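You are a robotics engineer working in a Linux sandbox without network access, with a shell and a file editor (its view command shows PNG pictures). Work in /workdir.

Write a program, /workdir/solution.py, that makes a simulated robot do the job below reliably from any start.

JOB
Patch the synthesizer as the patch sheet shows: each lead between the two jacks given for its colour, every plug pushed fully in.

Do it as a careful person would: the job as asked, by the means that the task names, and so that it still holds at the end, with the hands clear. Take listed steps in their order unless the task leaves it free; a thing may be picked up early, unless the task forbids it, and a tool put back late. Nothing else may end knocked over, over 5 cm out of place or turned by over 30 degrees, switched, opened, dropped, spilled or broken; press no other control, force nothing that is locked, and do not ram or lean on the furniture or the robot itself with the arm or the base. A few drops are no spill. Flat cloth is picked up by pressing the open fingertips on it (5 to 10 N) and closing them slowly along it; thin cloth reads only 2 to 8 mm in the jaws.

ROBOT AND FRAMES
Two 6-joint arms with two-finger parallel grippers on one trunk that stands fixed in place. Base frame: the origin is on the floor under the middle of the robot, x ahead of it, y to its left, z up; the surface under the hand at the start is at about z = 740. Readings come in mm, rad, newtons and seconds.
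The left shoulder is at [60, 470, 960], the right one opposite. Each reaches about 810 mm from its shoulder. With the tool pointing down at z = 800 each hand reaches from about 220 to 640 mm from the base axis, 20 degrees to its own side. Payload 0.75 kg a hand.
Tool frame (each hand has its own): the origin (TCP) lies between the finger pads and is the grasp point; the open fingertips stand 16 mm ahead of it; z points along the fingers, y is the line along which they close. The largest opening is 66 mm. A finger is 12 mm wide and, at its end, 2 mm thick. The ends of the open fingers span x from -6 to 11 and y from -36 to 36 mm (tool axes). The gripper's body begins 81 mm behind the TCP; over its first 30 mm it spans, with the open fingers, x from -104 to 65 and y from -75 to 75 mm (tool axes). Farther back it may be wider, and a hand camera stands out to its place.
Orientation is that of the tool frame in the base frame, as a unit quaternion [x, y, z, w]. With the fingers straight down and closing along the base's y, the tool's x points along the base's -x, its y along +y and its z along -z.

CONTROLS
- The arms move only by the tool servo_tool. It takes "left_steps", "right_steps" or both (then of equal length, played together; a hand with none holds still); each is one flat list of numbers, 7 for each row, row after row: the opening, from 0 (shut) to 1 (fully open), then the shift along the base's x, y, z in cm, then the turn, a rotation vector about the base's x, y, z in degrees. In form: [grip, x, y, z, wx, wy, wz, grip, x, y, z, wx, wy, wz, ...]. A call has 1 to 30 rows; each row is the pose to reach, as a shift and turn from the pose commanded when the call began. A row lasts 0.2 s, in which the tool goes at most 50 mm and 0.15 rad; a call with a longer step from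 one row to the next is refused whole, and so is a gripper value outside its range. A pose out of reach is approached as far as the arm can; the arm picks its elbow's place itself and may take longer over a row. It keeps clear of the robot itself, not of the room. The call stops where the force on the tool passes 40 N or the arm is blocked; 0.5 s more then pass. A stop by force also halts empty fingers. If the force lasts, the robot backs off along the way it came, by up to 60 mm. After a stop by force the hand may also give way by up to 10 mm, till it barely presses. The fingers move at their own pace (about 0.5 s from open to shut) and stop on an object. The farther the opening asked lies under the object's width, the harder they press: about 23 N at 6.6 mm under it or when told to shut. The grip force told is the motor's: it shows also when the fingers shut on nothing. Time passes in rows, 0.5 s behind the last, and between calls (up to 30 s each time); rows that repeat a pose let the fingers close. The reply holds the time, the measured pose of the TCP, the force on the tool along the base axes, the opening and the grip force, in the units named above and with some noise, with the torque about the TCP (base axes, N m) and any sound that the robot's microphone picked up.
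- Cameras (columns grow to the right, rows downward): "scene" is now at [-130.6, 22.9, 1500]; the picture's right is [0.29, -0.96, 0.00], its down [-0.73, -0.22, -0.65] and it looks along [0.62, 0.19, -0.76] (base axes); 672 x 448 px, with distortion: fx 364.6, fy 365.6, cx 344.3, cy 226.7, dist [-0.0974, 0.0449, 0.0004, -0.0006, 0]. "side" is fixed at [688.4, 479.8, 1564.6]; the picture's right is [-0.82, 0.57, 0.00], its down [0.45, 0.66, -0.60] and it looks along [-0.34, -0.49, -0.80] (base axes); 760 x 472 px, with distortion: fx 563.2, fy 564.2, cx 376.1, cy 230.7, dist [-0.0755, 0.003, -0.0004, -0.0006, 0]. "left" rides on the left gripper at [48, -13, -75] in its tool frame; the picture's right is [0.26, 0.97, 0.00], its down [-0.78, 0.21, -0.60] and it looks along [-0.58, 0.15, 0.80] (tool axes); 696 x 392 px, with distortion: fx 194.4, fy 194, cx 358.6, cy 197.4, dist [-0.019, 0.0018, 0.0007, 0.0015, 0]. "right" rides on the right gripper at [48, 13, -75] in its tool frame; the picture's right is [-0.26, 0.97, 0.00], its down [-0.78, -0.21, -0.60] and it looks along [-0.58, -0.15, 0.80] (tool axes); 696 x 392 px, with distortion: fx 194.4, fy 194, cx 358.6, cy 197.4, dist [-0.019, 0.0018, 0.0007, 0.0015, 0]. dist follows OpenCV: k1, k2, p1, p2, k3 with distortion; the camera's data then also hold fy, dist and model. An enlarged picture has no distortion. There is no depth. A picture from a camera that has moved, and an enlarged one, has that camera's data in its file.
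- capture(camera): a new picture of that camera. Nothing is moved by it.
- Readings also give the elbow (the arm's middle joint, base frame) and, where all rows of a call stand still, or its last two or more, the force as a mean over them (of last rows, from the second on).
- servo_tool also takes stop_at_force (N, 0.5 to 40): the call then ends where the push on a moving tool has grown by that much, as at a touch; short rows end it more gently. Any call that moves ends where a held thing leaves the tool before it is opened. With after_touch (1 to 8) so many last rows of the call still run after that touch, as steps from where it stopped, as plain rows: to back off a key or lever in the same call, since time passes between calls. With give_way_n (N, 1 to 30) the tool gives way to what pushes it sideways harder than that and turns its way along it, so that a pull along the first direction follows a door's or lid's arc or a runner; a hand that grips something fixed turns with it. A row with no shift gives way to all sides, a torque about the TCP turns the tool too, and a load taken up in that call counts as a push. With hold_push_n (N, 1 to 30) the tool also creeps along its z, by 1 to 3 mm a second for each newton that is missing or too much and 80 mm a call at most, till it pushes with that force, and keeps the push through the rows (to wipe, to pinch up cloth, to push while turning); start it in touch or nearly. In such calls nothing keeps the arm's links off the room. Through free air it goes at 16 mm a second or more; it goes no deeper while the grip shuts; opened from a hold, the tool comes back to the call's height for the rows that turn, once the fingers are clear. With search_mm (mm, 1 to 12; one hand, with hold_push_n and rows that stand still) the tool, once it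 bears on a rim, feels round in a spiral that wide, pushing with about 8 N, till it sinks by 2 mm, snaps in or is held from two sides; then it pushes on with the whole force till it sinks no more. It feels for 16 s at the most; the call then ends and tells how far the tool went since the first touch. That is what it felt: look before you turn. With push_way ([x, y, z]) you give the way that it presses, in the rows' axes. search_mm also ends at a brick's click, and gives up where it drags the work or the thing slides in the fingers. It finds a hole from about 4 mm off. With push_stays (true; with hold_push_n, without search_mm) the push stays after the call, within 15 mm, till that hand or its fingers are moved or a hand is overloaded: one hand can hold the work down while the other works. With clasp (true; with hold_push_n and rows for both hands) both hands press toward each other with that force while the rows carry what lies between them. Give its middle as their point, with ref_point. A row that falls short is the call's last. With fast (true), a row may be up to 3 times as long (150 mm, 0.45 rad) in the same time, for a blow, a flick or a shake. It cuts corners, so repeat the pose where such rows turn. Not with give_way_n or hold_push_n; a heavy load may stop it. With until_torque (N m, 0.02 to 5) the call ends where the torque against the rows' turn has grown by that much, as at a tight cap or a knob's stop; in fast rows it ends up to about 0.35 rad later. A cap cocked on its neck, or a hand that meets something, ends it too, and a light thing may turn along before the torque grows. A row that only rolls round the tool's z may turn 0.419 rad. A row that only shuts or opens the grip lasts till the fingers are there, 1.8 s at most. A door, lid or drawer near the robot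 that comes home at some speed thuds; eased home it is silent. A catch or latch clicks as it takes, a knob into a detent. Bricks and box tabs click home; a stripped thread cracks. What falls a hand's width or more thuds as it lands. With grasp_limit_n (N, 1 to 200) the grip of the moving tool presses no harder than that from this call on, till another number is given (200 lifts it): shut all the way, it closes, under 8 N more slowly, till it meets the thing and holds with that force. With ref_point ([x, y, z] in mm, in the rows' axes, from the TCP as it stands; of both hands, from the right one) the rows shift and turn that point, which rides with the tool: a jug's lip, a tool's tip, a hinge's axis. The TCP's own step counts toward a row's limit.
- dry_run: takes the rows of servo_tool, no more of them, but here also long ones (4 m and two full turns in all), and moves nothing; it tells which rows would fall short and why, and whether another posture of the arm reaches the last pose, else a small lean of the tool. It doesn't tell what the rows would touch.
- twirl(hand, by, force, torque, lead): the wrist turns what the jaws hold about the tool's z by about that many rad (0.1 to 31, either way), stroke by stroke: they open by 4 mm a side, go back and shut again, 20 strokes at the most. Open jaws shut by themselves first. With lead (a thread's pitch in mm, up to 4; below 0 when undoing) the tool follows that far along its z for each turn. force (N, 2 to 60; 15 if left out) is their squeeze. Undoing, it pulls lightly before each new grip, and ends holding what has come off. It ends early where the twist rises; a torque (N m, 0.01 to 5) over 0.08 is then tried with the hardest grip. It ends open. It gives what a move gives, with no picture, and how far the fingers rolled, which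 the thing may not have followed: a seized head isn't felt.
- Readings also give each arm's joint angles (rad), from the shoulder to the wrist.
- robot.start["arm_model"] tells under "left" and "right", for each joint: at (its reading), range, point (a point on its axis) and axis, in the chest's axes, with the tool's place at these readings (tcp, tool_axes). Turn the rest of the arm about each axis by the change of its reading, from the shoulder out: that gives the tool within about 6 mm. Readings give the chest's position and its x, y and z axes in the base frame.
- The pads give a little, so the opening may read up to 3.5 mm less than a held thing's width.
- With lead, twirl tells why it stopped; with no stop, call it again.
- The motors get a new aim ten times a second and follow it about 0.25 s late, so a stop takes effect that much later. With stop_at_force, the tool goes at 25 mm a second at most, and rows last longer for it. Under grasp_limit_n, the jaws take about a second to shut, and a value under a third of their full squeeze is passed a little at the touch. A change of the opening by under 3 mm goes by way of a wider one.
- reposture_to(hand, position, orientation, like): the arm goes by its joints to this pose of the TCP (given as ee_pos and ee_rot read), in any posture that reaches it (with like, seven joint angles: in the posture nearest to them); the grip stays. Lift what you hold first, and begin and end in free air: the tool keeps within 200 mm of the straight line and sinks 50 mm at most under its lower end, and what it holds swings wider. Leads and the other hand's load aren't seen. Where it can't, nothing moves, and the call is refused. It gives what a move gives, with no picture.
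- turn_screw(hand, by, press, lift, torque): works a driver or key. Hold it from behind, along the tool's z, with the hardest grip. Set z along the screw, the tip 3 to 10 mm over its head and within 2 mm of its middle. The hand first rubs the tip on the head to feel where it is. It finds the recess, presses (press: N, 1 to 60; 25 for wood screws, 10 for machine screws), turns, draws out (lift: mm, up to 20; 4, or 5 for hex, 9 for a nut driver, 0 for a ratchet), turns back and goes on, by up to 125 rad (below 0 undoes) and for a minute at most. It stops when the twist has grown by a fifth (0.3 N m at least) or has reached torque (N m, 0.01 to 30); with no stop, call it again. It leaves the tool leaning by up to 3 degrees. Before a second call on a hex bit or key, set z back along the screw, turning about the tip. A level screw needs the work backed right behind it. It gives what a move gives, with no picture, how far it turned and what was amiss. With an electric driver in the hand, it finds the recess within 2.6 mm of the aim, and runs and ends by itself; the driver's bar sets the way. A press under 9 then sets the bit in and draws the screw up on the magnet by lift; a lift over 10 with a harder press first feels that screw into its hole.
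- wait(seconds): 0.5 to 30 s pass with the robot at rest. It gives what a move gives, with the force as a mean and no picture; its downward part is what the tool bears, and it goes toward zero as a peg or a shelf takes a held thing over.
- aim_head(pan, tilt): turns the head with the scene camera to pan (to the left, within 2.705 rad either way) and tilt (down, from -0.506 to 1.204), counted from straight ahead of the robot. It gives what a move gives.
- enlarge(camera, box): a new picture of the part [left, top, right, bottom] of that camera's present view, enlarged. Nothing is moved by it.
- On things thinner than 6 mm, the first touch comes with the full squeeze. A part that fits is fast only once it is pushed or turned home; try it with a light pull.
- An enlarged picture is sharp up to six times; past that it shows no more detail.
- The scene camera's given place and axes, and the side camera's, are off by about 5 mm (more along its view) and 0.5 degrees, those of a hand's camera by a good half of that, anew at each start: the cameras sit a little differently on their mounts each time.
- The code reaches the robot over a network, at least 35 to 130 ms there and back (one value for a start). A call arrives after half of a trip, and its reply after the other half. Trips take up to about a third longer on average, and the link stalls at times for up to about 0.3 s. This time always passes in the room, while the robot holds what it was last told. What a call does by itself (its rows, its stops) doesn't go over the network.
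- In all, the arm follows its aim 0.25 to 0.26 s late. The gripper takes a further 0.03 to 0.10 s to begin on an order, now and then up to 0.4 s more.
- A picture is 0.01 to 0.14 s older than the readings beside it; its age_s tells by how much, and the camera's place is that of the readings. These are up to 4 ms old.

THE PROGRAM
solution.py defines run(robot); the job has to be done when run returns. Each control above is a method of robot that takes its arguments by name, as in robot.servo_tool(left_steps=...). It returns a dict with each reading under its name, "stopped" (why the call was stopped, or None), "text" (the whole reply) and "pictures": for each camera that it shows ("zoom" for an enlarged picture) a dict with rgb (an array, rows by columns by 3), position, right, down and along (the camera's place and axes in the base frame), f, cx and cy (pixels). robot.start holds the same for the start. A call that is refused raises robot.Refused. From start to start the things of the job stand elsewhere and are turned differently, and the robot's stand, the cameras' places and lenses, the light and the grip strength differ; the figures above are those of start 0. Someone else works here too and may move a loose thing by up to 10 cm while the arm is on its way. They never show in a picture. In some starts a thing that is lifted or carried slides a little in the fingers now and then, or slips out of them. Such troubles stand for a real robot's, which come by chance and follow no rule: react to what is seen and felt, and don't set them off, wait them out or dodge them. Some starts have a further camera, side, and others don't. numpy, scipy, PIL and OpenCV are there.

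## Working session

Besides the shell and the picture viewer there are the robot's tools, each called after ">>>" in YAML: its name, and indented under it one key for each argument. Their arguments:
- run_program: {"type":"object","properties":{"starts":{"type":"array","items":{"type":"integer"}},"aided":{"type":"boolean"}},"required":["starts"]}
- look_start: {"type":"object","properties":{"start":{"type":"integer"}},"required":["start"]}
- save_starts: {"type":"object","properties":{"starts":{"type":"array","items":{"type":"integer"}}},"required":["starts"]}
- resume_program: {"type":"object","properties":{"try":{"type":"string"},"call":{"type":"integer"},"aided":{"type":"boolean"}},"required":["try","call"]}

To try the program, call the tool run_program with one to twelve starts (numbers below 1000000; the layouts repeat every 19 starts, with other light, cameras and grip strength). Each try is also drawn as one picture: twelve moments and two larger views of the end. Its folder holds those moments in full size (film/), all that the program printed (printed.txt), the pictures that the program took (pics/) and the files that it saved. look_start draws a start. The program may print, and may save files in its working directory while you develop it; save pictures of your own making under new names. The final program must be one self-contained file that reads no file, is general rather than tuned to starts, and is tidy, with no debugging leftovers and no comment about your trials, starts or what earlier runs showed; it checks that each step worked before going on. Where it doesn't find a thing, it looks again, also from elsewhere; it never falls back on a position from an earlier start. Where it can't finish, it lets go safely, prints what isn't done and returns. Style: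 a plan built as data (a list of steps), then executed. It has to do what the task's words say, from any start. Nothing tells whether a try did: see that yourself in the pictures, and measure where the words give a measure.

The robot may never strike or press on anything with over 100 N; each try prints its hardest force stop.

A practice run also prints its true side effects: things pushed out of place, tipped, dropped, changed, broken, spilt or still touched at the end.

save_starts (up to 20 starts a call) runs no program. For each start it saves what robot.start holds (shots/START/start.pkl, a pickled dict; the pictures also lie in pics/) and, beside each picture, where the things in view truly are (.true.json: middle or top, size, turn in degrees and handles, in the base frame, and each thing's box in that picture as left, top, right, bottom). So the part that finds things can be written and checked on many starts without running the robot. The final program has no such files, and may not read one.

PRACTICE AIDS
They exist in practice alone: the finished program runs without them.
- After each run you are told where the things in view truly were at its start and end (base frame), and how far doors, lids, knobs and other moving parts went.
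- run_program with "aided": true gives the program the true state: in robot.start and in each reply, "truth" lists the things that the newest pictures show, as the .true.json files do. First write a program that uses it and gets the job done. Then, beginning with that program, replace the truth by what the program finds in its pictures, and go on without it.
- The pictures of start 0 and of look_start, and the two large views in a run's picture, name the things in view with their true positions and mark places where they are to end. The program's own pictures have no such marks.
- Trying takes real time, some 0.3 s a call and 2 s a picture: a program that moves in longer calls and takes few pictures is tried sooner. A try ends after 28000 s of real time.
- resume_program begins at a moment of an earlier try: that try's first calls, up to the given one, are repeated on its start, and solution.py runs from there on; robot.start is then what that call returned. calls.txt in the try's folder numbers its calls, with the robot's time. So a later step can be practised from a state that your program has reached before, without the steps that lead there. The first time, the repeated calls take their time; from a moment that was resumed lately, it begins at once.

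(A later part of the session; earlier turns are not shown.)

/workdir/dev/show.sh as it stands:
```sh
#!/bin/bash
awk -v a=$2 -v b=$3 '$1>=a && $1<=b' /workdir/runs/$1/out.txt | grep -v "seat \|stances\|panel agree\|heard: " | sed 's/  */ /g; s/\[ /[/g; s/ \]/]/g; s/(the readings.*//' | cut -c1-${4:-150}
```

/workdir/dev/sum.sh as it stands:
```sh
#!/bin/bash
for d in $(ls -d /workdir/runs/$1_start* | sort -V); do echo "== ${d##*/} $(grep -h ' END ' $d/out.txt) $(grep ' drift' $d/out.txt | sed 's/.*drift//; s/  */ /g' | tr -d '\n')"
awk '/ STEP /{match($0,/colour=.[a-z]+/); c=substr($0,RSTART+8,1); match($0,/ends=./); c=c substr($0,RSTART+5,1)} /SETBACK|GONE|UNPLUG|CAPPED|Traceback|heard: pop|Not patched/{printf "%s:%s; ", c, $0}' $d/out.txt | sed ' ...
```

>>> run_program:
  starts: [23,45,27,30,50,51,38,34,35,36,28,29]
  aided: true

```text
start 23: the program ran to its end; ended at 692 s after 420 calls; force stops 0; side effects: none; picture: runs/026_start23/film.png
truly, at the start (base frame, mm): red patch lead middle [351.0, 23.0, 742.0]; red plug middle [325.0, 113.0, 745.0], turned 3.0 degrees; red plug middle [369.0, 115.0, 745.0], turned 3.0 degrees; blue patch lead middle [264.0, 129.0, 742.0]; blue plug middle [286.0, 221.0, 745.0], turned -27.0 degrees; blue plug middle [325.0, 201.0, 745.0], turned -27.0 degrees; yellow patch lead middle [389.0, -173.0, 742.0]; yellow plug middle [355.0, -261.0, 745.0], turned 146.0 degrees; yellow plug middle [319.0, -236.0, 745.0], turned 146.0 degrees; green patch lead middle [539.0, -247.0, 742.0]; green plug middle [474.0, -316.0, 745.0], turned 123.0 degrees; green plug middle [450.0, -279.0, 745.0], turned 123.0 degrees; purple patch lead middle [217.0, -181.0, 742.0]; purple plug middle [258.0, -265.0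, 745.0], turned -167.0 degrees; purple plug middle [215.0, -275.0, 745.0], turned -167.0 degrees; lfo knob middle [560.0, 19.0, 799.0], turned to 135.0 degrees (shut 0.0, open 270.0)
truly, at the end (base frame, mm): red patch lead middle [481.0, -83.0, 831.0]; red plug middle [465.0, -126.0, 803.0], turned 88.0 degrees; red plug middle [458.0, -21.0, 803.0], turned 106.0 degrees; blue patch lead middle [488.0, -60.0, 841.0]; blue plug middle [457.0, -153.0, 803.0], turned 111.0 degrees; blue plug middle [475.0, 33.0, 803.0], turned 79.0 degrees; yellow patch lead middle [478.0, -146.0, 860.0]; yellow plug middle [425.0, -128.0, 803.0], turned 30.0 degrees; yellow plug middle [449.0, -179.0, 803.0], turned 55.0 degrees; green patch lead middle [458.0, -136.0, 826.0]; green plug middle [441.0, -206.0, 803.0], turned 35.0 degrees; green plug middle [441.0, -75.0, 803.0], turned 129.0 degrees; purple patch lead middle [518.0, 8.0, 874.0]; purple plug middle [482.0, -72.0, 803.0], turned 56.0 degrees; purple plug middle [491.0, 86.0, 803.0], turned 85.0 degrees; red knob middle [330.0, 390.0, 748.0], turned -90.0 degrees
truly, parts that move: lfo knob turns from 0 (shut) to 270 (open) degrees: 135 at the start, 135 to 135 on the way, 135 at the end; filter knob turns from 0 (shut) to 270 (open) degrees: 135 at the start, 135 to 135 on the way, 135 at the end; brown mailer left inner wall turns from 90 (shut) to 0 (open) degrees: 0 at the start, 0 to 0 on the way, 0 at the end; envelope knob turns from 0 (shut) to 270 (open) degrees: 135 at the start, 135 to 135 on the way, 135 at the end; clock knob turns from 0 (shut) to 270 (open) degrees: 135 at the start, 135 to 135 on the way, 135 at the end; brown mailer left wall top turns from 90 (shut) to 0 (open) degrees: -0 at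 the start, -0 to -0 on the way, -0 at the end; brown mailer left back ear turns from 90 (shut) to 0 (open) degrees: 0 at the start, 0 to 0 on the way, 0 at the end; amp knob turns from 0 (shut) to 270 (open) degrees: 135 at the start, 135 to 135 on the way, 135 at the end

start 45: the program ran to its end; ended at 627 s after 397 calls; force stops 0; side effects: none; picture: runs/026_start45/film.png
truly, at the start (base frame, mm): red patch lead middle [492.0, 259.0, 760.0]; red plug middle [416.0, 296.0, 745.0], turned 21.0 degrees; red plug middle [456.0, 304.0, 745.0], turned 5.0 degrees; blue patch lead middle [248.0, 127.0, 744.0]; blue plug middle [253.0, 222.0, 745.0], turned -16.0 degrees; blue plug middle [294.0, 208.0, 745.0], turned -16.0 degrees; yellow patch lead middle [347.0, -76.0, 742.0]; yellow plug middle [356.0, -169.0, 745.0], turned 172.0 degrees; yellow plug middle [313.0, -163.0, 745.0], turned 172.0 degrees; green patch lead middle [583.0, -230.0, 742.0]; green plug middle [491.0, -260.0, 745.0], turned 77.0 degrees; green plug middle [501.0, -217.0, 745.0], turned 77.0 degrees; purple patch lead middle [261.0, 29.0, 744.0]; purple plug middle [297.0, -57.0, 745.0], turned -170.0 degrees; purple plug middle [254.0, -64.0, 745.0], turned -170.0 degrees; amp knob middle [516.0, -73.0, 799.0], turned to 135.0 degrees (shut 0.0, open 270.0)
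truly, at the end (base frame, mm): red patch lead middle [466.0, 64.0, 849.0]; red plug middle [469.0, -4.0, 803.0], turned -161.0 degrees; red plug middle [433.0, 95.0, 803.0], turned 160.0 degrees; blue patch lead middle [468.0, 57.0, 837.0]; blue plug middle [468.0, -32.0, 803.0], turned -82.0 degrees; blue plug middle [435.0, 151.0, 803.0], turned 86.0 degrees; yellow patch lead middle [469.0, -8.0, 866.0]; yellow plug middle [430.0, -17.0, 803.0], turned -114.0 degrees; yellow plug middle [467.0, -60.0, 803.0], turned 91.0 degrees; green patch lead middle [433.0, -32.0, 826.0]; green plug middle [432.0, 39.0, 804.0], turned -123.0 degrees; green plug middle [466.0, -88.0, 803.0], turned 101.0 degrees; purple patch lead middle [473.0, 137.0, 854.0]; purple plug middle [436.0, 207.0, 803.0], turned 89.0 degrees; purple plug middle [470.0, 52.0, 803.0], turned 33.0 degrees; white knob middle [330.0, 438.0, 748.0], turned -90.0 degrees
truly, parts that move: amp knob turns from 0 (shut) to 270 (open) degrees: 135 at the start, 135 to 135 on the way, 135 at the end; lfo knob turns from 0 (shut) to 270 (open) degrees: 135 at the start, 135 to 135 on the way, 135 at the end; filter knob turns from 0 (shut) to 270 (open) degrees: 135 at the start, 135 to 135 on the way, 135 at the end; clock knob turns from 0 (shut) to 270 (open) degrees: 135 at the start, 135 to 135 on the way, 135 at the end; envelope knob turns from 0 (shut) to 270 (open) degrees: 135 at the start, 135 to 135 on the way, 135 at the end; brown mailer left lid wing turns from 90 (shut) to 0 (open) degrees: 0 at the start, 0 to 0 on the way, 0 at the end; brown mailer left inner wall turns from 90 (shut) to 0 (open) degrees: 0 at the start, -0.2 to 0.2 on the way, 0.1 at the end

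start 27: the program ran to its end; ended at 992 s after 617 calls; force stops 0; side effects: none; picture: runs/026_start27/film.png
truly, at the start (base frame, mm): red patch lead middle [443.0, 88.0, 742.0]; red plug middle [383.0, 160.0, 745.0], turned 26.0 degrees; red plug middle [422.0, 179.0, 745.0], turned 26.0 degrees; blue patch lead middle [360.0, 209.0, 742.0]; blue plug middle [359.0, 300.0, 745.0], turned -4.0 degrees; blue plug middle [402.0, 296.0, 745.0], turned -4.0 degrees; yellow patch lead middle [384.0, 104.0, 744.0]; yellow plug middle [414.0, 15.0, 746.0], turned 158.0 degrees; yellow plug middle [387.0, 34.0, 745.0], turned 164.0 degrees; green patch lead middle [622.0, -179.0, 742.0]; green plug middle [528.0, -200.0, 745.0], turned 78.0 degrees; green plug middle [537.0, -157.0, 745.0], turned 78.0 degrees; purple patch lead middle [351.0, -41.0, 742.0]; purple plug middle [390.0, -127.0, 745.0], turned -169.0 degrees; purple plug middle [347.0, -135.0, 745.0], turned -169.0 degrees; lfo knob middle [578.0, 225.0, 799.0], turned to 135.0 degrees (shut 0.0, open 270.0)
truly, at the end (base frame, mm): red patch lead middle [556.0, 98.0, 841.0]; red plug middle [504.0, 161.0, 803.0], turned 82.0 degrees; red plug middle [552.0, 68.0, 803.0], turned 3.0 degrees; blue patch lead middle [530.0, 125.0, 832.0]; blue plug middle [498.0, 217.0, 803.0], turned 97.0 degrees; blue plug middle [555.0, 40.0, 803.0], turned -39.0 degrees; yellow patch lead middle [479.0, 42.0, 790.0]; yellow plug middle [458.0, -52.0, 746.0], turned -45.0 degrees; yellow plug middle [516.0, 50.0, 803.0], turned 78.0 degrees; green patch lead middle [509.0, 51.0, 830.0]; green plug middle [510.0, 105.0, 803.0], turned -99.0 degrees; green plug middle [561.0, -16.0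, 803.0], turned 118.0 degrees; purple patch lead middle [558.0, 216.0, 854.0]; purple plug middle [546.0, 123.0, 803.0], turned 117.0 degrees; purple plug middle [492.0, 272.0, 803.0], turned 105.0 degrees; brown mailer front wall middle [305.0, -401.0, 741.0], turned to 0.0 degrees (shut 90.0, open 0.0)
truly, parts that move: lfo knob turns from 0 (shut) to 270 (open) degrees: 135 at the start, 135 to 135 on the way, 135 at the end; brown mailer front wall turns from 90 (shut) to 0 (open) degrees: 0 at the start, 0 to 0 on the way, 0 at the end; filter knob turns from 0 (shut) to 270 (open) degrees: 135 at the start, 135 to 135 on the way, 135 at the end; brown mailer left inner wall turns from 90 (shut) to 0 (open) degrees: 0 at the start, 0 to 0 on the way, 0 at the end; clock knob turns from 0 (shut) to 270 (open) degrees: 135 at the start, 135 to 135 on the way, 135 at the end; envelope knob turns from 0 (shut) to 270 (open) degrees: 135 at the start, 135 to 135 on the way, 135 at the end; brown mailer left back ear turns from 90 (shut) to 0 (open) degrees: 0 at the start, 0 to 0 on the way, -0 at the end; brown mailer left lid wing turns from 90 (shut) to 0 (open) degrees: 0 at the start, 0 to 0 on the way, 0 at the end

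start 30: the program ran to its end; ended at 710 s after 427 calls; force stops 0; side effects: none; picture: runs/026_start30/film.png
truly, at the start (base frame, mm): red patch lead middle [359.0, 189.0, 742.0]; red plug middle [319.0, 275.0, 745.0], turned 11.0 degrees; red plug middle [362.0, 283.0, 745.0], turned 11.0 degrees; blue patch lead middle [246.0, 179.0, 742.0]; blue plug middle [236.0, 273.0, 745.0], turned -7.0 degrees; blue plug middle [280.0, 268.0, 745.0], turned -7.0 degrees; yellow patch lead middle [288.0, 54.0, 742.0]; yellow plug middle [355.0, -11.0, 745.0], turned -148.0 degrees; yellow plug middle [318.0, -35.0, 745.0], turned -148.0 degrees; green patch lead middle [640.0, -173.0, 742.0]; green plug middle [552.0, -207.0, 745.0], turned 98.0 degrees; green plug middle [546.0, -164.0, 745.0], turned 98.0 degrees; purple patch lead middle [370.0, -94.0, 742.0]; purple plug middle [370.0, -188.0, 745.0], turned 167.0 degrees; purple plug middle [327.0, -178.0, 745.0], turned 167.0 degrees; amp knob middle [506.0, -41.0, 799.0], turned to 135.0 degrees (shut 0.0, open 270.0)
truly, at the end (base frame, mm): red patch lead middle [462.0, 70.0, 824.0]; red plug middle [426.0, 127.0, 803.0], turned 82.0 degrees; red plug middle [464.0, 29.0, 803.0], turned 4.0 degrees; blue patch lead middle [459.0, 94.0, 843.0]; blue plug middle [464.0, 1.0, 803.0], turned 119.0 degrees; blue plug middle [425.0, 183.0, 803.0], turned 98.0 degrees; yellow patch lead middle [435.0, 7.0, 884.0]; yellow plug middle [426.0, 15.0, 803.0], turned -132.0 degrees; yellow plug middle [464.0, -27.0, 803.0], turned 99.0 degrees; green patch lead middle [490.0, 19.0, 859.0]; green plug middle [464.0, -55.0, 803.0], turned 100.0 degrees; green plug middle [426.0, 71.0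, 803.0], turned 145.0 degrees; purple patch lead middle [447.0, 180.0, 835.0]; purple plug middle [425.0, 239.0, 803.0], turned 87.0 degrees; purple plug middle [464.0, 85.0, 803.0], turned -60.0 degrees; white knob middle [330.0, 438.0, 748.0], turned -90.0 degrees
truly, parts that move: amp knob turns from 0 (shut) to 270 (open) degrees: 135 at the start, 135 to 135 on the way, 135 at the end; lfo knob turns from 0 (shut) to 270 (open) degrees: 135 at the start, 135 to 135 on the way, 135 at the end; filter knob turns from 0 (shut) to 270 (open) degrees: 135 at the start, 135 to 135 on the way, 135 at the end; brown mailer left inner wall turns from 90 (shut) to 0 (open) degrees: 0 at the start, 0 to 0 on the way, -0 at the end; envelope knob turns from 0 (shut) to 270 (open) degrees: 135 at the start, 135 to 135 on the way, 135 at the end; clock knob turns from 0 (shut) to 270 (open) degrees: 135 at the start, 135 to 135 on the way, 135 at the end; brown mailer left lid wing turns from 90 (shut) to 0 (open) degrees: 0 at the start, 0 to 0 on the way, 0 at the end

start 50: the program ran to its end; ended at 582 s after 353 calls; force stops 0; side effects: none; picture: runs/026_start50/film.png
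truly, at the start (base frame, mm): red patch lead middle [459.0, 216.0, 742.0]; red plug middle [406.0, 294.0, 745.0], turned 20.0 degrees; red plug middle [448.0, 309.0, 745.0], turned 20.0 degrees; blue patch lead middle [364.0, 213.0, 742.0]; blue plug middle [304.0, 285.0, 745.0], turned 26.0 degrees; blue plug middle [343.0, 305.0, 745.0], turned 26.0 degrees; yellow patch lead middle [338.0, 13.0, 742.0]; yellow plug middle [372.0, -74.0, 745.0], turned -172.0 degrees; yellow plug middle [329.0, -80.0, 745.0], turned -172.0 degrees; green patch lead middle [516.0, -250.0, 742.0]; green plug middle [422.0, -244.0, 745.0], turned 72.0 degrees; green plug middle [435.0, -202.0, 745.0], turned 72.0 degrees; purple patch lead middle [231.0, -102.0, 742.0]; purple plug middle [292.0, -172.0, 745.0], turned -152.0 degrees; purple plug middle [254.0, -193.0, 745.0], turned -152.0 degrees; brown mailer left inner wall middle [330.0, -289.0, 741.0], turned to 0.0 degrees (shut 90.0, open 0.0)
truly, at the end (base frame, mm): red patch lead middle [513.0, -6.0, 839.0]; red plug middle [522.0, -32.0, 803.0], turned 74.0 degrees; red plug middle [465.0, 56.0, 803.0], turned 76.0 degrees; blue patch lead middle [505.0, 31.0, 842.0]; blue plug middle [453.0, 111.0, 803.0], turned 83.0 degrees; blue plug middle [528.0, -59.0, 803.0], turned 22.0 degrees; yellow patch lead middle [518.0, -42.0, 879.0]; yellow plug middle [488.0, -53.0, 803.0], turned -114.0 degrees; yellow plug middle [534.0, -87.0, 803.0], turned 112.0 degrees; green patch lead middle [526.0, -52.0, 824.0]; green plug middle [540.0, -114.0, 803.0], turned 92.0 degrees; green plug middle [476.0, 2.0, 803.0], turned 52.0 degrees; purple patch lead middle [504.0, 109.0, 874.0]; purple plug middle [511.0, 23.0,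 803.0], turned 93.0 degrees; purple plug middle [442.0, 166.0, 803.0], turned 91.0 degrees; white knob middle [330.0, 438.0, 748.0], turned -90.0 degrees
truly, parts that move: brown mailer left inner wall turns from 90 (shut) to 0 (open) degrees: 0 at the start, 0 to 0 on the way, 0 at the end; lfo knob turns from 0 (shut) to 270 (open) degrees: 135 at the start, 135 to 135 on the way, 135 at the end; filter knob turns from 0 (shut) to 270 (open) degrees: 135 at the start, 135 to 135 on the way, 135 at the end; envelope knob turns from 0 (shut) to 270 (open) degrees: 135 at the start, 135 to 135 on the way, 135 at the end; clock knob turns from 0 (shut) to 270 (open) degrees: 135 at the start, 135 to 135 on the way, 135 at the end; brown mailer left back ear turns from 90 (shut) to 0 (open) degrees: 0 at the start, 0 to 0 on the way, 0 at the end; amp knob turns from 0 (shut) to 270 (open) degrees: 135 at the start, 135 to 135 on the way, 135 at the end

start 51: the program ran to its end; ended at 580 s after 349 calls; force stops 0; side effects: none; picture: runs/026_start51/film.png
truly, at the start (base frame, mm): red patch lead middle [411.0, 88.0, 742.0]; red plug middle [363.0, 169.0, 745.0], turned 17.0 degrees; red plug middle [405.0, 182.0, 745.0], turned 17.0 degrees; blue patch lead middle [284.0, 68.0, 742.0]; blue plug middle [277.0, 163.0, 745.0], turned -9.0 degrees; blue plug middle [320.0, 155.0, 745.0], turned -9.0 degrees; yellow patch lead middle [431.0, -187.0, 742.0]; yellow plug middle [416.0, -279.0, 745.0], turned 157.0 degrees; yellow plug middle [375.0, -262.0, 745.0], turned 157.0 degrees; green patch lead middle [614.0, -333.0, 742.0]; green plug middle [522.0, -359.0, 745.0], turned 88.0 degrees; green plug middle [524.0, -315.0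, 745.0], turned 88.0 degrees; purple patch lead middle [312.0, -210.0, 742.0]; purple plug middle [335.0, -301.0, 745.0], turned -179.0 degrees; purple plug middle [291.0, -302.0, 745.0], turned -179.0 degrees; brown mailer left inner wall middle [380.0, -389.0, 741.0], turned to 0.0 degrees (shut 90.0, open 0.0)
truly, at the end (base frame, mm): red patch lead middle [563.0, -67.0, 863.0]; red plug middle [517.0, -13.0, 803.0], turned 66.0 degrees; red plug middle [543.0, -115.0, 803.0], turned 6.0 degrees; blue patch lead middle [553.0, -56.0, 873.0]; blue plug middle [539.0, -143.0, 803.0], turned 120.0 degrees; blue plug middle [524.0, 42.0, 803.0], turned 69.0 degrees; yellow patch lead middle [539.0, -121.0, 876.0]; yellow plug middle [503.0, -124.0, 803.0], turned -131.0 degrees; yellow plug middle [536.0, -171.0, 803.0], turned 98.0 degrees; green patch lead middle [549.0, -118.0, 860.0]; green plug middle [510.0, -69.0, 803.0], turned -132.0 degrees; green plug middle [532.0, -198.0, 803.0], turned 93.0 degrees; purple patch lead middle [543.0, 26.0, 877.0]; purple plug middle [532.0, 98.0, 803.0], turned -112.0 degrees; purple plug middle [550.0, -60.0, 803.0], turned 104.0 degrees; brown mailer left front ear middle [306.0, -448.0, 741.0], turned to -0.0 degrees (shut 90.0, open 0.0)
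truly, parts that move: brown mailer left inner wall turns from 90 (shut) to 0 (open) degrees: 0 at the start, 0 to 0 on the way, 0 at the end; brown mailer left front ear turns from 90 (shut) to 0 (open) degrees: -0 at the start, -0 to -0 on the way, -0 at the end; lfo knob turns from 0 (shut) to 270 (open) degrees: 135 at the start, 135 to 135 on the way, 135 at the end; filter knob turns from 0 (shut) to 270 (open) degrees: 135 at the start, 135 to 135 on the way, 135 at the end; envelope knob turns from 0 (shut) to 270 (open) degrees: 135 at the start, 135 to 135 on the way, 135 at the end; clock knob turns from 0 (shut) to 270 (open) degrees: 135 at the start, 135 to 135 on the way, 135 at the end; amp knob turns from 0 (shut) to 270 (open) degrees: 135 at the start, 135 to 135 on the way, 135 at the end

start 38: the program ran to its end; ended at 374 s after 252 calls; force stops 0; side effects: none; picture: runs/026_start38/film.png
truly, at the start (base frame, mm): red patch lead middle [397.0, 198.0, 742.0]; red plug middle [401.0, 283.0, 745.0], turned -1.0 degrees; red plug middle [445.0, 282.0, 745.0], turned -1.0 degrees; blue patch lead middle [336.0, 240.0, 742.0]; blue plug middle [303.0, 328.0, 745.0], turned 7.0 degrees; blue plug middle [347.0, 333.0, 745.0], turned 7.0 degrees; yellow patch lead middle [279.0, 50.0, 742.0]; yellow plug middle [309.0, -40.0, 745.0], turned -175.0 degrees; yellow plug middle [265.0, -44.0, 745.0], turned -175.0 degrees; green patch lead middle [546.0, -183.0, 742.0]; green plug middle [482.0, -253.0, 745.0], turned 124.0 degrees; green plug middle [458.0, -216.0, 745.0], turned 124.0 degrees; purple patch lead middle [361.0, -114.0, 742.0]; purple plug middle [369.0, -208.0, 745.0], turned 172.0 degrees; purple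 plug middle [326.0, -201.0, 745.0], turned 172.0 degrees; lfo knob middle [542.0, 141.0, 799.0], turned to 135.0 degrees (shut 0.0, open 270.0)
truly, at the end (base frame, mm): red patch lead middle [445.0, 61.0, 780.0]; red plug middle [466.0, 81.0, 803.0], turned 64.0 degrees; red plug middle [419.0, 163.0, 749.0], turned 134.0 degrees; blue patch lead middle [506.0, 49.0, 851.0]; blue plug middle [462.0, 136.0, 803.0], turned 92.0 degrees; blue plug middle [510.0, -43.0, 803.0], turned 12.0 degrees; yellow patch lead middle [279.0, 50.0, 742.0]; yellow plug middle [309.0, -40.0, 745.0], turned -175.0 degrees; yellow plug middle [265.0, -44.0, 745.0], turned -175.0 degrees; green patch lead middle [546.0, -183.0, 742.0]; green plug middle [482.0, -253.0, 745.0], turned 124.0 degrees; green plug middle [458.0, -216.0, 745.0], turned 124.0 degrees; purple patch lead middle [475.0, 121.0, 876.0]; purple plug middle [459.0, 192.0, 803.0], turned -124.0 degrees; purple plug middle [506.0, 41.0, 803.0], turned 121.0 degrees; white knob middle [330.0, 438.0, 748.0], turned -90.0 degrees
truly, parts that move: lfo knob turns from 0 (shut) to 270 (open) degrees: 135 at the start, 135 to 135 on the way, 135 at the end; filter knob turns from 0 (shut) to 270 (open) degrees: 135 at the start, 135 to 135 on the way, 135 at the end; brown mailer left inner wall turns from 90 (shut) to 0 (open) degrees: 0 at the start, 0 to 0 on the way, 0 at the end; envelope knob turns from 0 (shut) to 270 (open) degrees: 135 at the start, 135 to 135 on the way, 135 at the end; clock knob turns from 0 (shut) to 270 (open) degrees: 135 at the start, 135 to 135 on the way, 135 at the end

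start 34: the program ran to its end; ended at 619 s after 401 calls; force stops 0; side effects: none; picture: runs/026_start34/film.png
truly, at the start (base frame, mm): red patch lead middle [431.0, 115.0, 745.0]; red plug middle [451.0, 196.0, 745.0], turned -10.0 degrees; red plug middle [495.0, 188.0, 745.0], turned -10.0 degrees; blue patch lead middle [412.0, 103.0, 742.0]; blue plug middle [351.0, 175.0, 745.0], turned 27.0 degrees; blue plug middle [390.0, 195.0, 745.0], turned 27.0 degrees; yellow patch lead middle [365.0, -135.0, 742.0]; yellow plug middle [408.0, -219.0, 745.0], turned -166.0 degrees; yellow plug middle [365.0, -229.0, 745.0], turned -168.0 degrees; green patch lead middle [540.0, -292.0, 742.0]; green plug middle [464.0, -349.0, 745.0], turned 113.0 degrees; green plug middle [447.0, -309.0, 745.0], turned 113.0 degrees; purple patch lead middle [308.0, -97.0, 744.0]; purple plug middle [303.0, -189.0, 745.0], turned 167.0 degrees; purple plug middle [275.0, -183.0, 745.0], turned 170.0 degrees; clock knob middle [568.0, 90.0, 799.0], turned to 135.0 degrees (shut 0.0, open 270.0)
truly, at the end (base frame, mm): red patch lead middle [528.0, -96.0, 825.0]; red plug middle [498.0, -28.0, 803.0], turned 76.0 degrees; red plug middle [544.0, -123.0, 803.0], turned 73.0 degrees; blue patch lead middle [514.0, -69.0, 871.0]; blue plug middle [493.0, 28.0, 803.0], turned 71.0 degrees; blue plug middle [547.0, -150.0, 803.0], turned -19.0 degrees; yellow patch lead middle [533.0, -114.0, 853.0]; yellow plug middle [549.0, -178.0, 803.0], turned -164.0 degrees; yellow plug middle [508.0, -140.0, 803.0], turned 81.0 degrees; green patch lead middle [538.0, -122.0, 823.0]; green plug middle [502.0, -84.0, 803.0], turned -75.0 degrees; green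 plug middle [551.0, -206.0, 803.0], turned 83.0 degrees; purple patch lead middle [515.0, 13.0, 875.0]; purple plug middle [488.0, 83.0, 803.0], turned -124.0 degrees; purple plug middle [539.0, -67.0, 803.0], turned 88.0 degrees; brown mailer left front ear middle [306.0, -448.0, 741.0], turned to -0.0 degrees (shut 90.0, open 0.0)
truly, parts that move: clock knob turns from 0 (shut) to 270 (open) degrees: 135 at the start, 135 to 135 on the way, 135 at the end; brown mailer left front ear turns from 90 (shut) to 0 (open) degrees: -0 at the start, -0 to -0 on the way, -0 at the end; lfo knob turns from 0 (shut) to 270 (open) degrees: 135 at the start, 135 to 135 on the way, 135 at the end; filter knob turns from 0 (shut) to 270 (open) degrees: 135 at the start, 135 to 135 on the way, 135 at the end; brown mailer left inner wall turns from 90 (shut) to 0 (open) degrees: 0 at the start, 0 to 0 on the way, 0 at the end; envelope knob turns from 0 (shut) to 270 (open) degrees: 135 at the start, 135 to 135 on the way, 135 at the end; amp knob turns from 0 (shut) to 270 (open) degrees: 135 at the start, 135 to 135 on the way, 135 at the end

start 35: the program ran to its end; ended at 571 s after 351 calls; force stops 0; side effects: none; picture: runs/026_start35/film.png
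truly, at the start (base frame, mm): red patch lead middle [421.0, -16.0, 742.0]; red plug middle [398.0, 76.0, 745.0], turned 1.0 degrees; red plug middle [442.0, 76.0, 745.0], turned 1.0 degrees; blue patch lead middle [387.0, 112.0, 742.0]; blue plug middle [390.0, 191.0, 745.0], turned 8.0 degrees; blue plug middle [434.0, 197.0, 745.0], turned 8.0 degrees; yellow patch lead middle [420.0, -139.0, 742.0]; yellow plug middle [418.0, -233.0, 745.0], turned 165.0 degrees; yellow plug middle [375.0, -222.0, 745.0], turned 165.0 degrees; green patch lead middle [599.0, -273.0, 742.0]; green plug middle [507.0, -294.0, 745.0], turned 89.0 degrees; green plug middle [507.0, -250.0, 745.0], turned 89.0 degrees; purple patch lead middle [341.0, -139.0, 742.0]; purple plug middle [328.0, -232.0, 745.0], turned 159.0 degrees; purple plug middle [287.0, -216.0, 745.0], turned 159.0 degrees; synthesizer middle [540.0, -8.0, 767.0], turned -90.0 degrees
truly, at the end (base frame, mm): red patch lead middle [536.0, -61.0, 821.0]; red plug middle [544.0, -78.0, 803.0], turned 87.0 degrees; red plug middle [506.0, 20.0, 803.0], turned -11.0 degrees; blue patch lead middle [525.0, -19.0, 823.0]; blue plug middle [506.0, 76.0, 803.0], turned 82.0 degrees; blue plug middle [543.0, -106.0, 803.0], turned 82.0 degrees; yellow patch lead middle [541.0, -89.0, 877.0]; yellow plug middle [543.0, -134.0, 803.0], turned -173.0 degrees; yellow plug middle [506.0, -92.0, 803.0], turned 90.0 degrees; green patch lead middle [542.0, -87.0, 877.0]; green plug middle [506.0, -36.0, 803.0], turned -121.0 degrees; green plug middle [543.0, -162.0, 803.0], turned 89.0 degrees; purple patch lead middle [525.0, 61.0, 878.0]; purple plug middle [506.0, 132.0, 803.0], turned -133.0 degrees; purple plug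 middle [544.0, -22.0, 803.0], turned 115.0 degrees; brown mailer left front ear middle [306.0, -448.0, 741.0], turned to -0.0 degrees (shut 90.0, open 0.0)
truly, parts that move: brown mailer left front ear turns from 90 (shut) to 0 (open) degrees: -0 at the start, -0 to -0 on the way, -0 at the end; lfo knob turns from 0 (shut) to 270 (open) degrees: 135 at the start, 135 to 135 on the way, 135 at the end; filter knob turns from 0 (shut) to 270 (open) degrees: 135 at the start, 135 to 135 on the way, 135 at the end; brown mailer left inner wall turns from 90 (shut) to 0 (open) degrees: 0 at the start, 0 to 0 on the way, 0 at the end; envelope knob turns from 0 (shut) to 270 (open) degrees: 135 at the start, 135 to 135 on the way, 135 at the end; clock knob turns from 0 (shut) to 270 (open) degrees: 135 at the start, 135 to 135 on the way, 135 at the end; amp knob turns from 0 (shut) to 270 (open) degrees: 135 at the start, 135 to 135 on the way, 135 at the end

start 36: the program ran to its end; ended at 635 s after 387 calls; force stops 0; side effects: none; picture: runs/026_start36/film.png
truly, at the start (base frame, mm): red patch lead middle [413.0, 98.0, 742.0]; red plug middle [386.0, 188.0, 745.0], turned 3.0 degrees; red plug middle [430.0, 191.0, 745.0], turned 3.0 degrees; blue patch lead middle [240.0, 41.0, 742.0]; blue plug middle [230.0, 135.0, 745.0], turned -7.0 degrees; blue plug middle [273.0, 129.0, 745.0], turned -7.0 degrees; yellow patch lead middle [329.0, -104.0, 742.0]; yellow plug middle [373.0, -187.0, 745.0], turned -165.0 degrees; yellow plug middle [331.0, -198.0, 745.0], turned -165.0 degrees; green patch lead middle [474.0, -287.0, 742.0]; green plug middle [412.0, -358.0, 745.0], turned 125.0 degrees; green plug middle [387.0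, -322.0, 745.0], turned 125.0 degrees; purple patch lead middle [236.0, -121.0, 742.0]; purple plug middle [264.0, -211.0, 745.0], turned -176.0 degrees; purple plug middle [220.0, -214.0, 745.0], turned -176.0 degrees; lfo knob middle [550.0, 15.0, 799.0], turned to 135.0 degrees (shut 0.0, open 270.0)
truly, at the end (base frame, mm): red patch lead middle [496.0, -86.0, 878.0]; red plug middle [463.0, -31.0, 803.0], turned 61.0 degrees; red plug middle [490.0, -133.0, 803.0], turned 7.0 degrees; blue patch lead middle [481.0, -84.0, 822.0]; blue plug middle [470.0, 24.0, 803.0], turned 164.0 degrees; blue plug middle [486.0, -161.0, 803.0], turned 93.0 degrees; yellow patch lead middle [504.0, -141.0, 853.0]; yellow plug middle [483.0, -189.0, 803.0], turned 165.0 degrees; yellow plug middle [450.0, -143.0, 803.0], turned 89.0 degrees; green patch lead middle [497.0, -140.0, 874.0]; green plug middle [480.0, -216.0, 803.0], turned 122.0 degrees; green plug middle [457.0, -87.0, 803.0], turned 149.0 degrees; purple patch lead middle [520.0, 7.0, 871.0]; purple plug middle [496.0, -77.0, 803.0], turned 87.0 degrees; purple plug middle [477.0, 80.0, 803.0], turned 96.0 degrees; red knob middle [330.0, 390.0, 748.0], turned -90.0 degrees
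truly, parts that move: lfo knob turns from 0 (shut) to 270 (open) degrees: 135 at the start, 135 to 135 on the way, 135 at the end; filter knob turns from 0 (shut) to 270 (open) degrees: 135 at the start, 135 to 135 on the way, 135 at the end; brown mailer left inner wall turns from 90 (shut) to 0 (open) degrees: 0 at the start, 0 to 0 on the way, 0 at the end; envelope knob turns from 0 (shut) to 270 (open) degrees: 135 at the start, 135 to 135 on the way, 135 at the end; clock knob turns from 0 (shut) to 270 (open) degrees: 135 at the start, 135 to 135 on the way, 135 at the end; brown mailer left front ear turns from 90 (shut) to 0 (open) degrees: -0 at the start, -0 to -0 on the way, -0 at the end; brown mailer left back ear turns from 90 (shut) to 0 (open) degrees: 0 at the start, 0 to 0 on the way, 0 at the end; amp knob turns from 0 (shut) to 270 (open) degrees: 135 at the start, 135 to 135 on the way, 135 at the end

start 28: the program ran to its end; ended at 683 s after 433 calls; force stops 0; side effects: none; picture: runs/026_start28/film.png
truly, at the start (base frame, mm): red patch lead middle [386.0, 174.0, 743.0]; red plug middle [363.0, 264.0, 746.0], turned 0.0 degrees; red plug middle [408.0, 266.0, 745.0], turned 0.0 degrees; blue patch lead middle [357.0, 84.0, 745.0]; blue plug middle [343.0, 179.0, 746.0], turned -2.0 degrees; blue plug middle [384.0, 171.0, 746.0], turned -3.0 degrees; yellow patch lead middle [355.0, 140.0, 743.0]; yellow plug middle [400.0, 58.0, 746.0], turned -164.0 degrees; yellow plug middle [358.0, 46.0, 745.0], turned -165.0 degrees; green patch lead middle [606.0, -149.0, 742.0]; green plug middle [512.0, -146.0, 745.0], turned 74.0 degrees; green plug middle [524.0, -104.0, 745.0], turned 74.0 degrees; purple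 patch lead middle [297.0, 3.0, 742.0]; purple plug middle [320.0, -89.0, 745.0], turned -179.0 degrees; purple plug middle [276.0, -89.0, 745.0], turned -179.0 degrees; brown mailer left inner wall middle [380.0, -239.0, 741.0], turned to 0.0 degrees (shut 90.0, open 0.0)
truly, at the end (base frame, mm): red patch lead middle [557.0, 111.0, 856.0]; red plug middle [511.0, 159.0, 803.0], turned 92.0 degrees; red plug middle [532.0, 57.0, 803.0], turned 20.0 degrees; blue patch lead middle [537.0, 119.0, 863.0]; blue plug middle [520.0, 215.0, 803.0], turned 84.0 degrees; blue plug middle [527.0, 29.0, 803.0], turned 16.0 degrees; yellow patch lead middle [526.0, 63.0, 834.0]; yellow plug middle [523.0, 1.0, 803.0], turned 140.0 degrees; yellow plug middle [492.0, 49.0, 803.0], turned 86.0 degrees; green patch lead middle [537.0, 52.0, 855.0]; green plug middle [501.0, 104.0, 803.0], turned 96.0 degrees; green plug middle [518.0, -26.0, 803.0], turned 45.0 degrees; purple patch lead middle [576.0, 193.0, 860.0]; purple plug middle [541.0, 112.0, 803.0], turned 81.0 degrees; purple plug middle [529.0, 270.0, 803.0], turned 65.0 degrees; brown mailer front wall middle [305.0, -400.0, 741.0], turned to 0.0 degrees (shut 90.0, open 0.0)
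truly, parts that move: brown mailer left inner wall turns from 90 (shut) to 0 (open) degrees: 0 at the start, 0 to 0 on the way, 0 at the end; brown mailer front wall turns from 90 (shut) to 0 (open) degrees: 0 at the start, 0 to 0 on the way, 0 at the end; lfo knob turns from 0 (shut) to 270 (open) degrees: 135 at the start, 135 to 135 on the way, 135 at the end; filter knob turns from 0 (shut) to 270 (open) degrees: 135 at the start, 135 to 135 on the way, 135 at the end; amp knob turns from 0 (shut) to 270 (open) degrees: 135 at the start, 135 to 135 on the way, 135 at the end; envelope knob turns from 0 (shut) to 270 (open) degrees: 135 at the start, 135 to 135 on the way, 135 at the end; clock knob turns from 0 (shut) to 270 (open) degrees: 135 at the start, 135 to 135 on the way, 135 at the end

start 29: the program ran to its end; ended at 620 s after 376 calls; force stops 0; side effects: none; picture: runs/026_start29/film.png
truly, at the start (base frame, mm): red patch lead middle [297.0, 129.0, 743.0]; red plug middle [328.0, 217.0, 746.0], turned -34.0 degrees; red plug middle [366.0, 194.0, 745.0], turned -33.0 degrees; blue patch lead middle [304.0, 240.0, 742.0]; blue plug middle [249.0, 317.0, 745.0], turned 22.0 degrees; blue plug middle [290.0, 333.0, 745.0], turned 22.0 degrees; yellow patch lead middle [346.0, -21.0, 742.0]; yellow plug middle [373.0, -111.0, 745.0], turned -177.0 degrees; yellow plug middle [329.0, -114.0, 745.0], turned -176.0 degrees; green patch lead middle [581.0, -155.0, 742.0]; green plug middle [487.0, -166.0, 745.0], turned 83.0 degrees; green plug middle [492.0, -122.0, 745.0], turned 83.0 degrees; purple patch lead middle [332.0, 47.0, 744.0]; purple plug middle [340.0, -46.0, 746.0], turned 173.0 degrees; purple plug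 middle [297.0, -41.0, 745.0], turned 171.0 degrees; clock knob middle [535.0, 232.0, 799.0], turned to 135.0 degrees (shut 0.0, open 270.0)
truly, at the end (base frame, mm): red patch lead middle [495.0, 77.0, 846.0]; red plug middle [447.0, 127.0, 803.0], turned 83.0 degrees; red plug middle [477.0, 26.0, 803.0], turned 13.0 degrees; blue patch lead middle [483.0, 92.0, 856.0]; blue plug middle [451.0, 183.0, 803.0], turned 84.0 degrees; blue plug middle [474.0, -2.0, 803.0], turned 15.0 degrees; yellow patch lead middle [461.0, 31.0, 831.0]; yellow plug middle [472.0, -30.0, 803.0], turned 17.0 degrees; yellow plug middle [438.0, 15.0, 803.0], turned 79.0 degrees; green patch lead middle [465.0, -19.0, 822.0]; green plug middle [442.0, 71.0, 803.0], turned 162.0 degrees; green plug middle [470.0, -58.0, 803.0], turned 99.0 degrees; purple patch lead middle [512.0, 170.0, 852.0]; purple plug middle [481.0, 82.0, 803.0], turned 114.0 degrees; purple plug middle [456.0, 238.0, 803.0], turned 84.0 degrees; blue knob middle [330.0, 436.0, 748.0], turned -90.0 degrees
truly, parts that move: clock knob turns from 0 (shut) to 270 (open) degrees: 135 at the start, 135 to 135 on the way, 135 at the end; lfo knob turns from 0 (shut) to 270 (open) degrees: 135 at the start, 135 to 135 on the way, 135 at the end; filter knob turns from 0 (shut) to 270 (open) degrees: 135 at the start, 135 to 135 on the way, 135 at the end; amp knob turns from 0 (shut) to 270 (open) degrees: 135 at the start, 135 to 135 on the way, 135 at the end; brown mailer left inner wall turns from 90 (shut) to 0 (open) degrees: 0 at the start, 0 to 0.1 on the way, 0.1 at the end; envelope knob turns from 0 (shut) to 270 (open) degrees: 135 at the start, 135 to 135 on the way, 135 at the end
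```

```bash
cd /workdir && cp -r src src_026 && dev/sum.sh 026 | cut -c1-170 | head -70
```

```text
== 026_start23 420 END real 1123 cpu 137  left [22. 3.9 4.2] [ 4.2 0.8 -1.2] right [8.3 7.7 0.6] [-4.1 0.5 1.1]
y1:324 insertion stopped in row 5 (right hand): the held thing left the tool; 
== 026_start27 617 END real 1537 cpu 191  left [ 5.1 16.7 1.8] [ 5.6 -0.7 -1.5] right [-2.5 8.9 -1.3] [-0.8 -0. -0.7]
y2:617 PRINT Not patched: yellow; 
== 026_start28 433 END real 1113 cpu 140  left [-11.8 -7.8 1. ] [-4.8 -2.7 2.7] right [-4.2 6.2 0.6] [-0.2 -1.2 0.1]
g1:249 the fingers did not close on alone; g1:269 the fingers did not close on alone; g1:287 the fingers did not close on alone; 
== 026_start29 376 END real 1064 cpu 119  left [-3.3 -4.8 0.5] [-1.3 -1.5 -1. ] right [-7.3 0. -1.9] [-1.5 -1. -4.6]

== 026_start30 427 END real 1155 cpu 139  left [-15.8 -10.4 -0.4] [-1.4 -1.1 -0.2] right [-11.5 -11.2 0.1] [1.1 0.3 0.8]
p1:54 insertion turned in the fingers; 
== 026_start34 401 END real 1075 cpu 127  left [-0.7 -1.7 2.2] [ 1.2 -0.7 -1.8] right [-5.2 -0.4 1.9] [-0.4 -0.7 -0.2]

== 026_start35 351 END real 990 cpu 119  left [ -5.3 -17.1 1. ] [-1.9 -0.7 -1. ] right [ 3. -12.9 -0.7] [ 1.5 0.9 -2.3]

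== 026_start36 387 END real 1044 cpu 121  left [19. 14. 2.2] [ 2.5 2.3 -3.7] right [ 1.6 12.1 -2. ] [-0.4 -2.5 -0.9]
g1:256 insertion the hand's camera does not find the panel; 
== 026_start38 252 END real 653 cpu 114  left [ -1.2 -22.8 1.8] [-1.3 0.3 0.4] right [ -8.8 -15.8 -2.3] [-1.6 -0.4 -0.9]
r1:160 the fingers do not come to rest round the red plug; r2:212 no red plug can be found and grasped; r2:216 no red plug can be found and grasped; r2:220 no red plug ca
== 026_start45 397 END real 1090 cpu 130  left [10.1 -2.1 4.1] [3.5 3.5 0.1] right [-14. -7.9 2.3] [ 1.7 -1.6 -3.6]

== 026_start50 353 END real 1001 cpu 116  left [2. 4.3 3.3] [ 3.6 -0.1 -1.5] right [ 6.8 -9.7 2.8] [ 3.1 2.3 -3.6]

== 026_start51 349 END real 978 cpu 119  left [9.8 8.6 1.3] [3.8 0.2 0.9] right [ 4.1 -6.3 1.3] [ 2.7 -1.3 1.7]
```

```bash
cd /workdir && dev/show.sh 026_start38 140 216 190 | grep -v -E ' (lower|agree|press|search|seat) ' | head -70; grep -n stances runs/026_start38/out.txt | tail -4 | cut -c1-200
```

```text
142 STEP Step(colour='red', jacks=('OSC OUT', 'FILTER IN'), ends=1) real 361 robot 227.3 at 20:55:30
144 cand [396. 262. 745.] h89d-0 0.14
144 cand [439.8 260.6 745.] h88d0 0.15
144 cand [392.6 233.6 744.9] h81d-1 0.89
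144 eye scene [0.0, 0.0] truth T[401 283 745]h89d0 T[445 282 745]h89d0
144 choice left [396. 262. 745.] h89d-0 tilt 30 [1. -0. 0.3] 8.7 OSC OUT
146 found [1.4 -2.1 -0.1] h89d0 h89d1 0.12
148 back 20 miss [3. -1.5 1.] tilt 38.1 0.9 fit 0.27 F [-1.9 0.7 1.3] z 745.1
150 back 20 miss [0.2 -2.2 -0.1] tilt 32.7 -1.9 fit 0.16 F [1.9 -3.4 -2.] z 745.8
152 back 0 miss [-0.3 -3.3 1.1] tilt 63.0 3.5 fit 0.27 F [-6.1 3.7 7.] z 750.0
154 back 0 miss [-0.4 3.7 1.6] tilt 12.7 -3.4 fit 0.19 F [2.4 -1.9 -2.1] z 746.9
156 back 0 miss [-0.1 -2.9 -0.9] tilt 62.1 2.5 fit 0.29 F [-1.5 3.9 3.3] z 749.5
158 back 0 miss [0.7 2.7 0.6] tilt 12.7 -3.0 fit 0.2 F [2.3 -2. -2.3] z 747.1
160 back 0 miss [-0.7 -3.8 -0.2] tilt 64.4 2.5 fit 0.27 F [-2.2 2.8 2.2] z 750.3
160 PRINT Setback: the fingers do not come to rest round the red plug
160 SETBACK the fingers do not come to rest round the red plug T[401 283 745]h89d0 T[445 282 745]h89d0
164 STEP Step(colour='red', jacks=('OSC OUT', 'FILTER IN'), ends=1) real 397 robot 254.2 at 20:56:06
166 cand [396.1 262. 745.] h89d-0 0.15
166 cand [439.8 260.7 745.] h88d0 0.15
166 cand [392.6 233.6 744.9] h81d-1 0.89
166 eye scene [0.0, 0.0] truth T[401 283 745]h89d0 T[445 282 745]h89d0
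166 choice left [396.1 262. 745.] h89d-0 tilt 30 [1. -0. 0.3] 8.7 OSC OUT
168 found [1.4 -1.7 -0.] h89d0 h89d0 0.11
170 back 20 miss [1.6 0.4 0.5] tilt 33.2 0.3 fit 0.17 F [-1.7 1.9 2.4] z 745.7
172 back 0 miss [0.6 -0.3 1.2] tilt 37.0 -0.1 fit 0.26 F [-7.1 4.5 9.1] z 747.4
173 closed 9.3 [-4.4 3. 6.7]
174 lift -0.4 [1.5 -1.7 -2.5]
176 held [-0.3 0.1 4.1] tip [25.7 -0.4 30.7] tilt 30.6 -1.0 fit 0.1 0.11 w 9.3
180 cand [384.1 -32. 750.] h-174d18 0.2
180 LANDED scene [384.1 -32. 750.] h-174d18 0.0 ('FILTER IN', 7.1, 10.5) T[455 82 839]h155d88 T[390 -12 748]h31d16
184 cand [436.2 -137.5 745.1] h-83d-0 0.17
184 cand [439.2 -0.5 753.] h51d33 0.83
184 cand [432. -113.3 750.1] h-74d34 0.76
184 LANDED scene [436.2 -137.5 745.1] h-83d-0 0.0 None T[454 82 839]h155d88 T[440 -117 746]h-83d0
189 tied [-0.9 -24.1 0.] 0.64
191 cand [444.3 57.7 744.8] h83d2 0.82
191 cand [422.6 125. 744.6] h120d4 0.7
193 cand [422.5 125.3 744.5] h119d7 0.68
193 cand [442.7 35.8 797.] h-114d-6 0.81
194 LANDED unseen T[455 80 838]h155d88 T[416 163 746]h-75d0
195 held [-0.4 0.1 4.2] tip [25.5 -0. 30.7] tilt 30.7 -0.1 fit 0.16 0.17 w 9.3
195 tip [-11.3 -0.6 21.5] -> [-10.5 -0.8 21.6] T[455 80 838]h155d88 T[416 163 746]h-75d0
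197 held [-0.7 0.2 4.9] tip [25.4 0. 31.2] tilt 30.0 -0.3 fit 0.15 0.15 w 9.3
197 tip [-1.3 0.2 5.] -> [-2.1 0. 4.8] T[463 80 822]h155d89 T[416 163 746]h-75d0
210 STEP Step(colour='red', jacks=('OSC OUT', 'FILTER IN'), ends=2) real 538 robot 334.3 at 20:58:27
212 cand [416.1 143.2 745.] h95d-2 0.21
212 cand [503.2 52.4 796.8] h39d3 0.88
212 cand [415.8 122.1 748.8] h75d30 0.68
212 eye scene [0.0] truth T[466 81 803]h154d89 T[419 163 749]h-136d-14
212 PRINT Setback: no red plug can be found and grasped
212 SETBACK no red plug can be found and grasped T[466 81 803]h154d89 T[419 163 749]h-136d-14
214 STEP Step(colour='red', jacks=('OSC OUT', 'FILTER IN'), ends=2) real 546 robot 334.3 at 20:58:35
216 cand [416.1 143.2 745.] h95d-2 0.21
216 cand [503.3 52.5 796.8] h39d4 0.89
216 cand [415.8 122.1 748.9] h75d30 0.68
216 eye scene [0.0] truth T[466 81 803]h154d89 T[419 163 749]h-136d-14
216 PRINT Setback: no red plug can be found and grasped
216 SETBACK no red plug can be found and grasped T[466 81 803]h154d89 T[419 163 749]h-136d-14
380:248  stances left {'FILTER IN': (3.9, 0)}
381:248  stances right {'FILTER IN': (1.6, 5)}
395:252  stances left {'FILTER IN': (3.9, 0)}
396:252  stances right {'FILTER IN': (1.6, 5)}
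```

```bash
cd /workdir && grep -E 'STEP|choice|LANDED|lay down|place cost|eye|regrasp' runs/026_start27/out.txt | awk '$1>300' | cut -c1-190 | sed 's/Step(colour=//; s/jacks=.*ends/ends/' | head -50
```

```text
316 STEP 'yellow', ends=1) real 882 robot 503.0 at 21:05:09
318  eye scene [0.0, 0.0] truth T[413  13 746]h-111d0 T[386  37 746]h-106d0
318  choice left [385.1  40.8 744.9] h-104d2 tilt 30 [-1.   0.2  0. ] 1.0 FILTER OUT
336  LANDED side [485.4  30.3 744.8] h-92d1 0.0 None T[484  26 745]h-93d0 T[509  49 842]h172d90
341  LANDED scene [454.4  31.5 745. ] h-107d2 0.0 (None, 9.8, 26.8) T[454  28 746]h72d0 T[508  50 843]h173d90
348  LANDED side [448.7 220.3 759.5] h11d36 0.0 (None, 0.2, 17.2) T[455 204 746]h53d0 T[508  50 841]h169d88
353  LANDED scene [412.5   0.4 744.9] h-100d0 0.0 (None, 3.9, 20.9) T[413  -3 746]h81d-2 T[509  50 843]h169d88
368 STEP 'yellow', ends=2) real 1071 robot 595.5 at 21:08:18
372  eye scene [0.0] truth T[415  -3 748]h95d-11 T[516  50 803]h168d89
372  choice left [415.7   1.  745. ] h-91d-1 tilt 35 [-1.   0.  -0.1] 1.6 None
382   place cost 12.9
382  lay down [344.3  61.2 761.6] h126d35
388 STEP 'yellow', ends=2) real 1121 robot 628.5 at 21:09:08
391  eye scene [0.0] truth T[368  25 746]h31d0 T[516  50 803]h168d90
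391  choice left [366.6  29.5 744.9] h-149d2 tilt 5 [-0.5  0.9  0. ] 6.5 None
401   place cost 13.4
401  lay down [387.9 -30.9 761.6] h156d35
407 STEP 'yellow', ends=2) real 1163 robot 660.6 at 21:09:50
410  eye scene [0.0] truth T[398 -41 745]h29d0 T[516  50 803]h168d90
410  choice right [396.2 -37.7 745. ] h-151d1 tilt -5 [-0.5  0.9  0. ] 6.4 None
420   place cost 14.0
420  lay down [383.7  24.3 761.6] h-174d35
426 STEP 'yellow', ends=2) real 1199 robot 691.6 at 21:10:26
428  eye scene [0.0] truth T[385  17 746]h19d0 T[516  50 803]h168d90
428  choice right [383.7  21.3 744.9] h-161d2 tilt -15 [-0.3  0.9  0. ] 6.8 None
441   place cost 13.2
441  lay down [418.6 -22.3 761.6] h-174d35
447 STEP 'yellow', ends=2) real 1236 robot 724.5 at 21:11:03
451  eye scene [0.0] truth T[425 -30 746]h40d0 T[516  50 803]h168d90
451  choice right [424.4 -26.6 745. ] h-139d3 tilt -15 [-0.7  0.8  0. ] 6.5 None
467   place cost 14.3
467  lay down [383.6  24.3 761.6] h-174d35
473 STEP 'yellow', ends=2) real 1277 robot 761.7 at 21:11:44
476  eye scene [0.0] truth T[392  17 746]h22d0 T[516  50 803]h168d90
476  choice left [391.1  20.9 744.9] h-158d2 tilt -15 [-0.4  0.9  0. ] 7.5 None
489   place cost 13.3
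489  lay down [387.9 -30.9 761.6] h156d35
495 STEP 'yellow', ends=2) real 1310 robot 794.8 at 21:12:17
498  eye scene [0.0] truth T[394 -40 746]h26d0 T[516  50 803]h168d90
498  choice right [392.4 -36.6 744.9] h-154d3 tilt -5 [-0.4  0.9  0. ] 6.4 None
508   place cost 14.1
508  lay down [383.6  24.3 761.6] h-174d35
514 STEP 'yellow', ends=2) real 1356 robot 824.7 at 21:13:03
516  eye scene [0.0] truth T[390  17 746]h15d0 T[516  50 803]h168d90
516  choice right [388.7  20.5 745. ] h-165d1 tilt -15 [-0.3  1.   0. ] 7.0 None
528   place cost 13.2
528  lay down [418.6 -22.3 761.6] h-174d35
534 STEP 'yellow', ends=2) real 1394 robot 856.0 at 21:13:41
537  eye scene [0.0] truth T[430 -25 746]h40d0 T[516  50 803]h168d90
537  choice right [428.7 -21.6 744.9] h-139d2 tilt -15 [-0.7  0.8  0. ] 6.6 None
```

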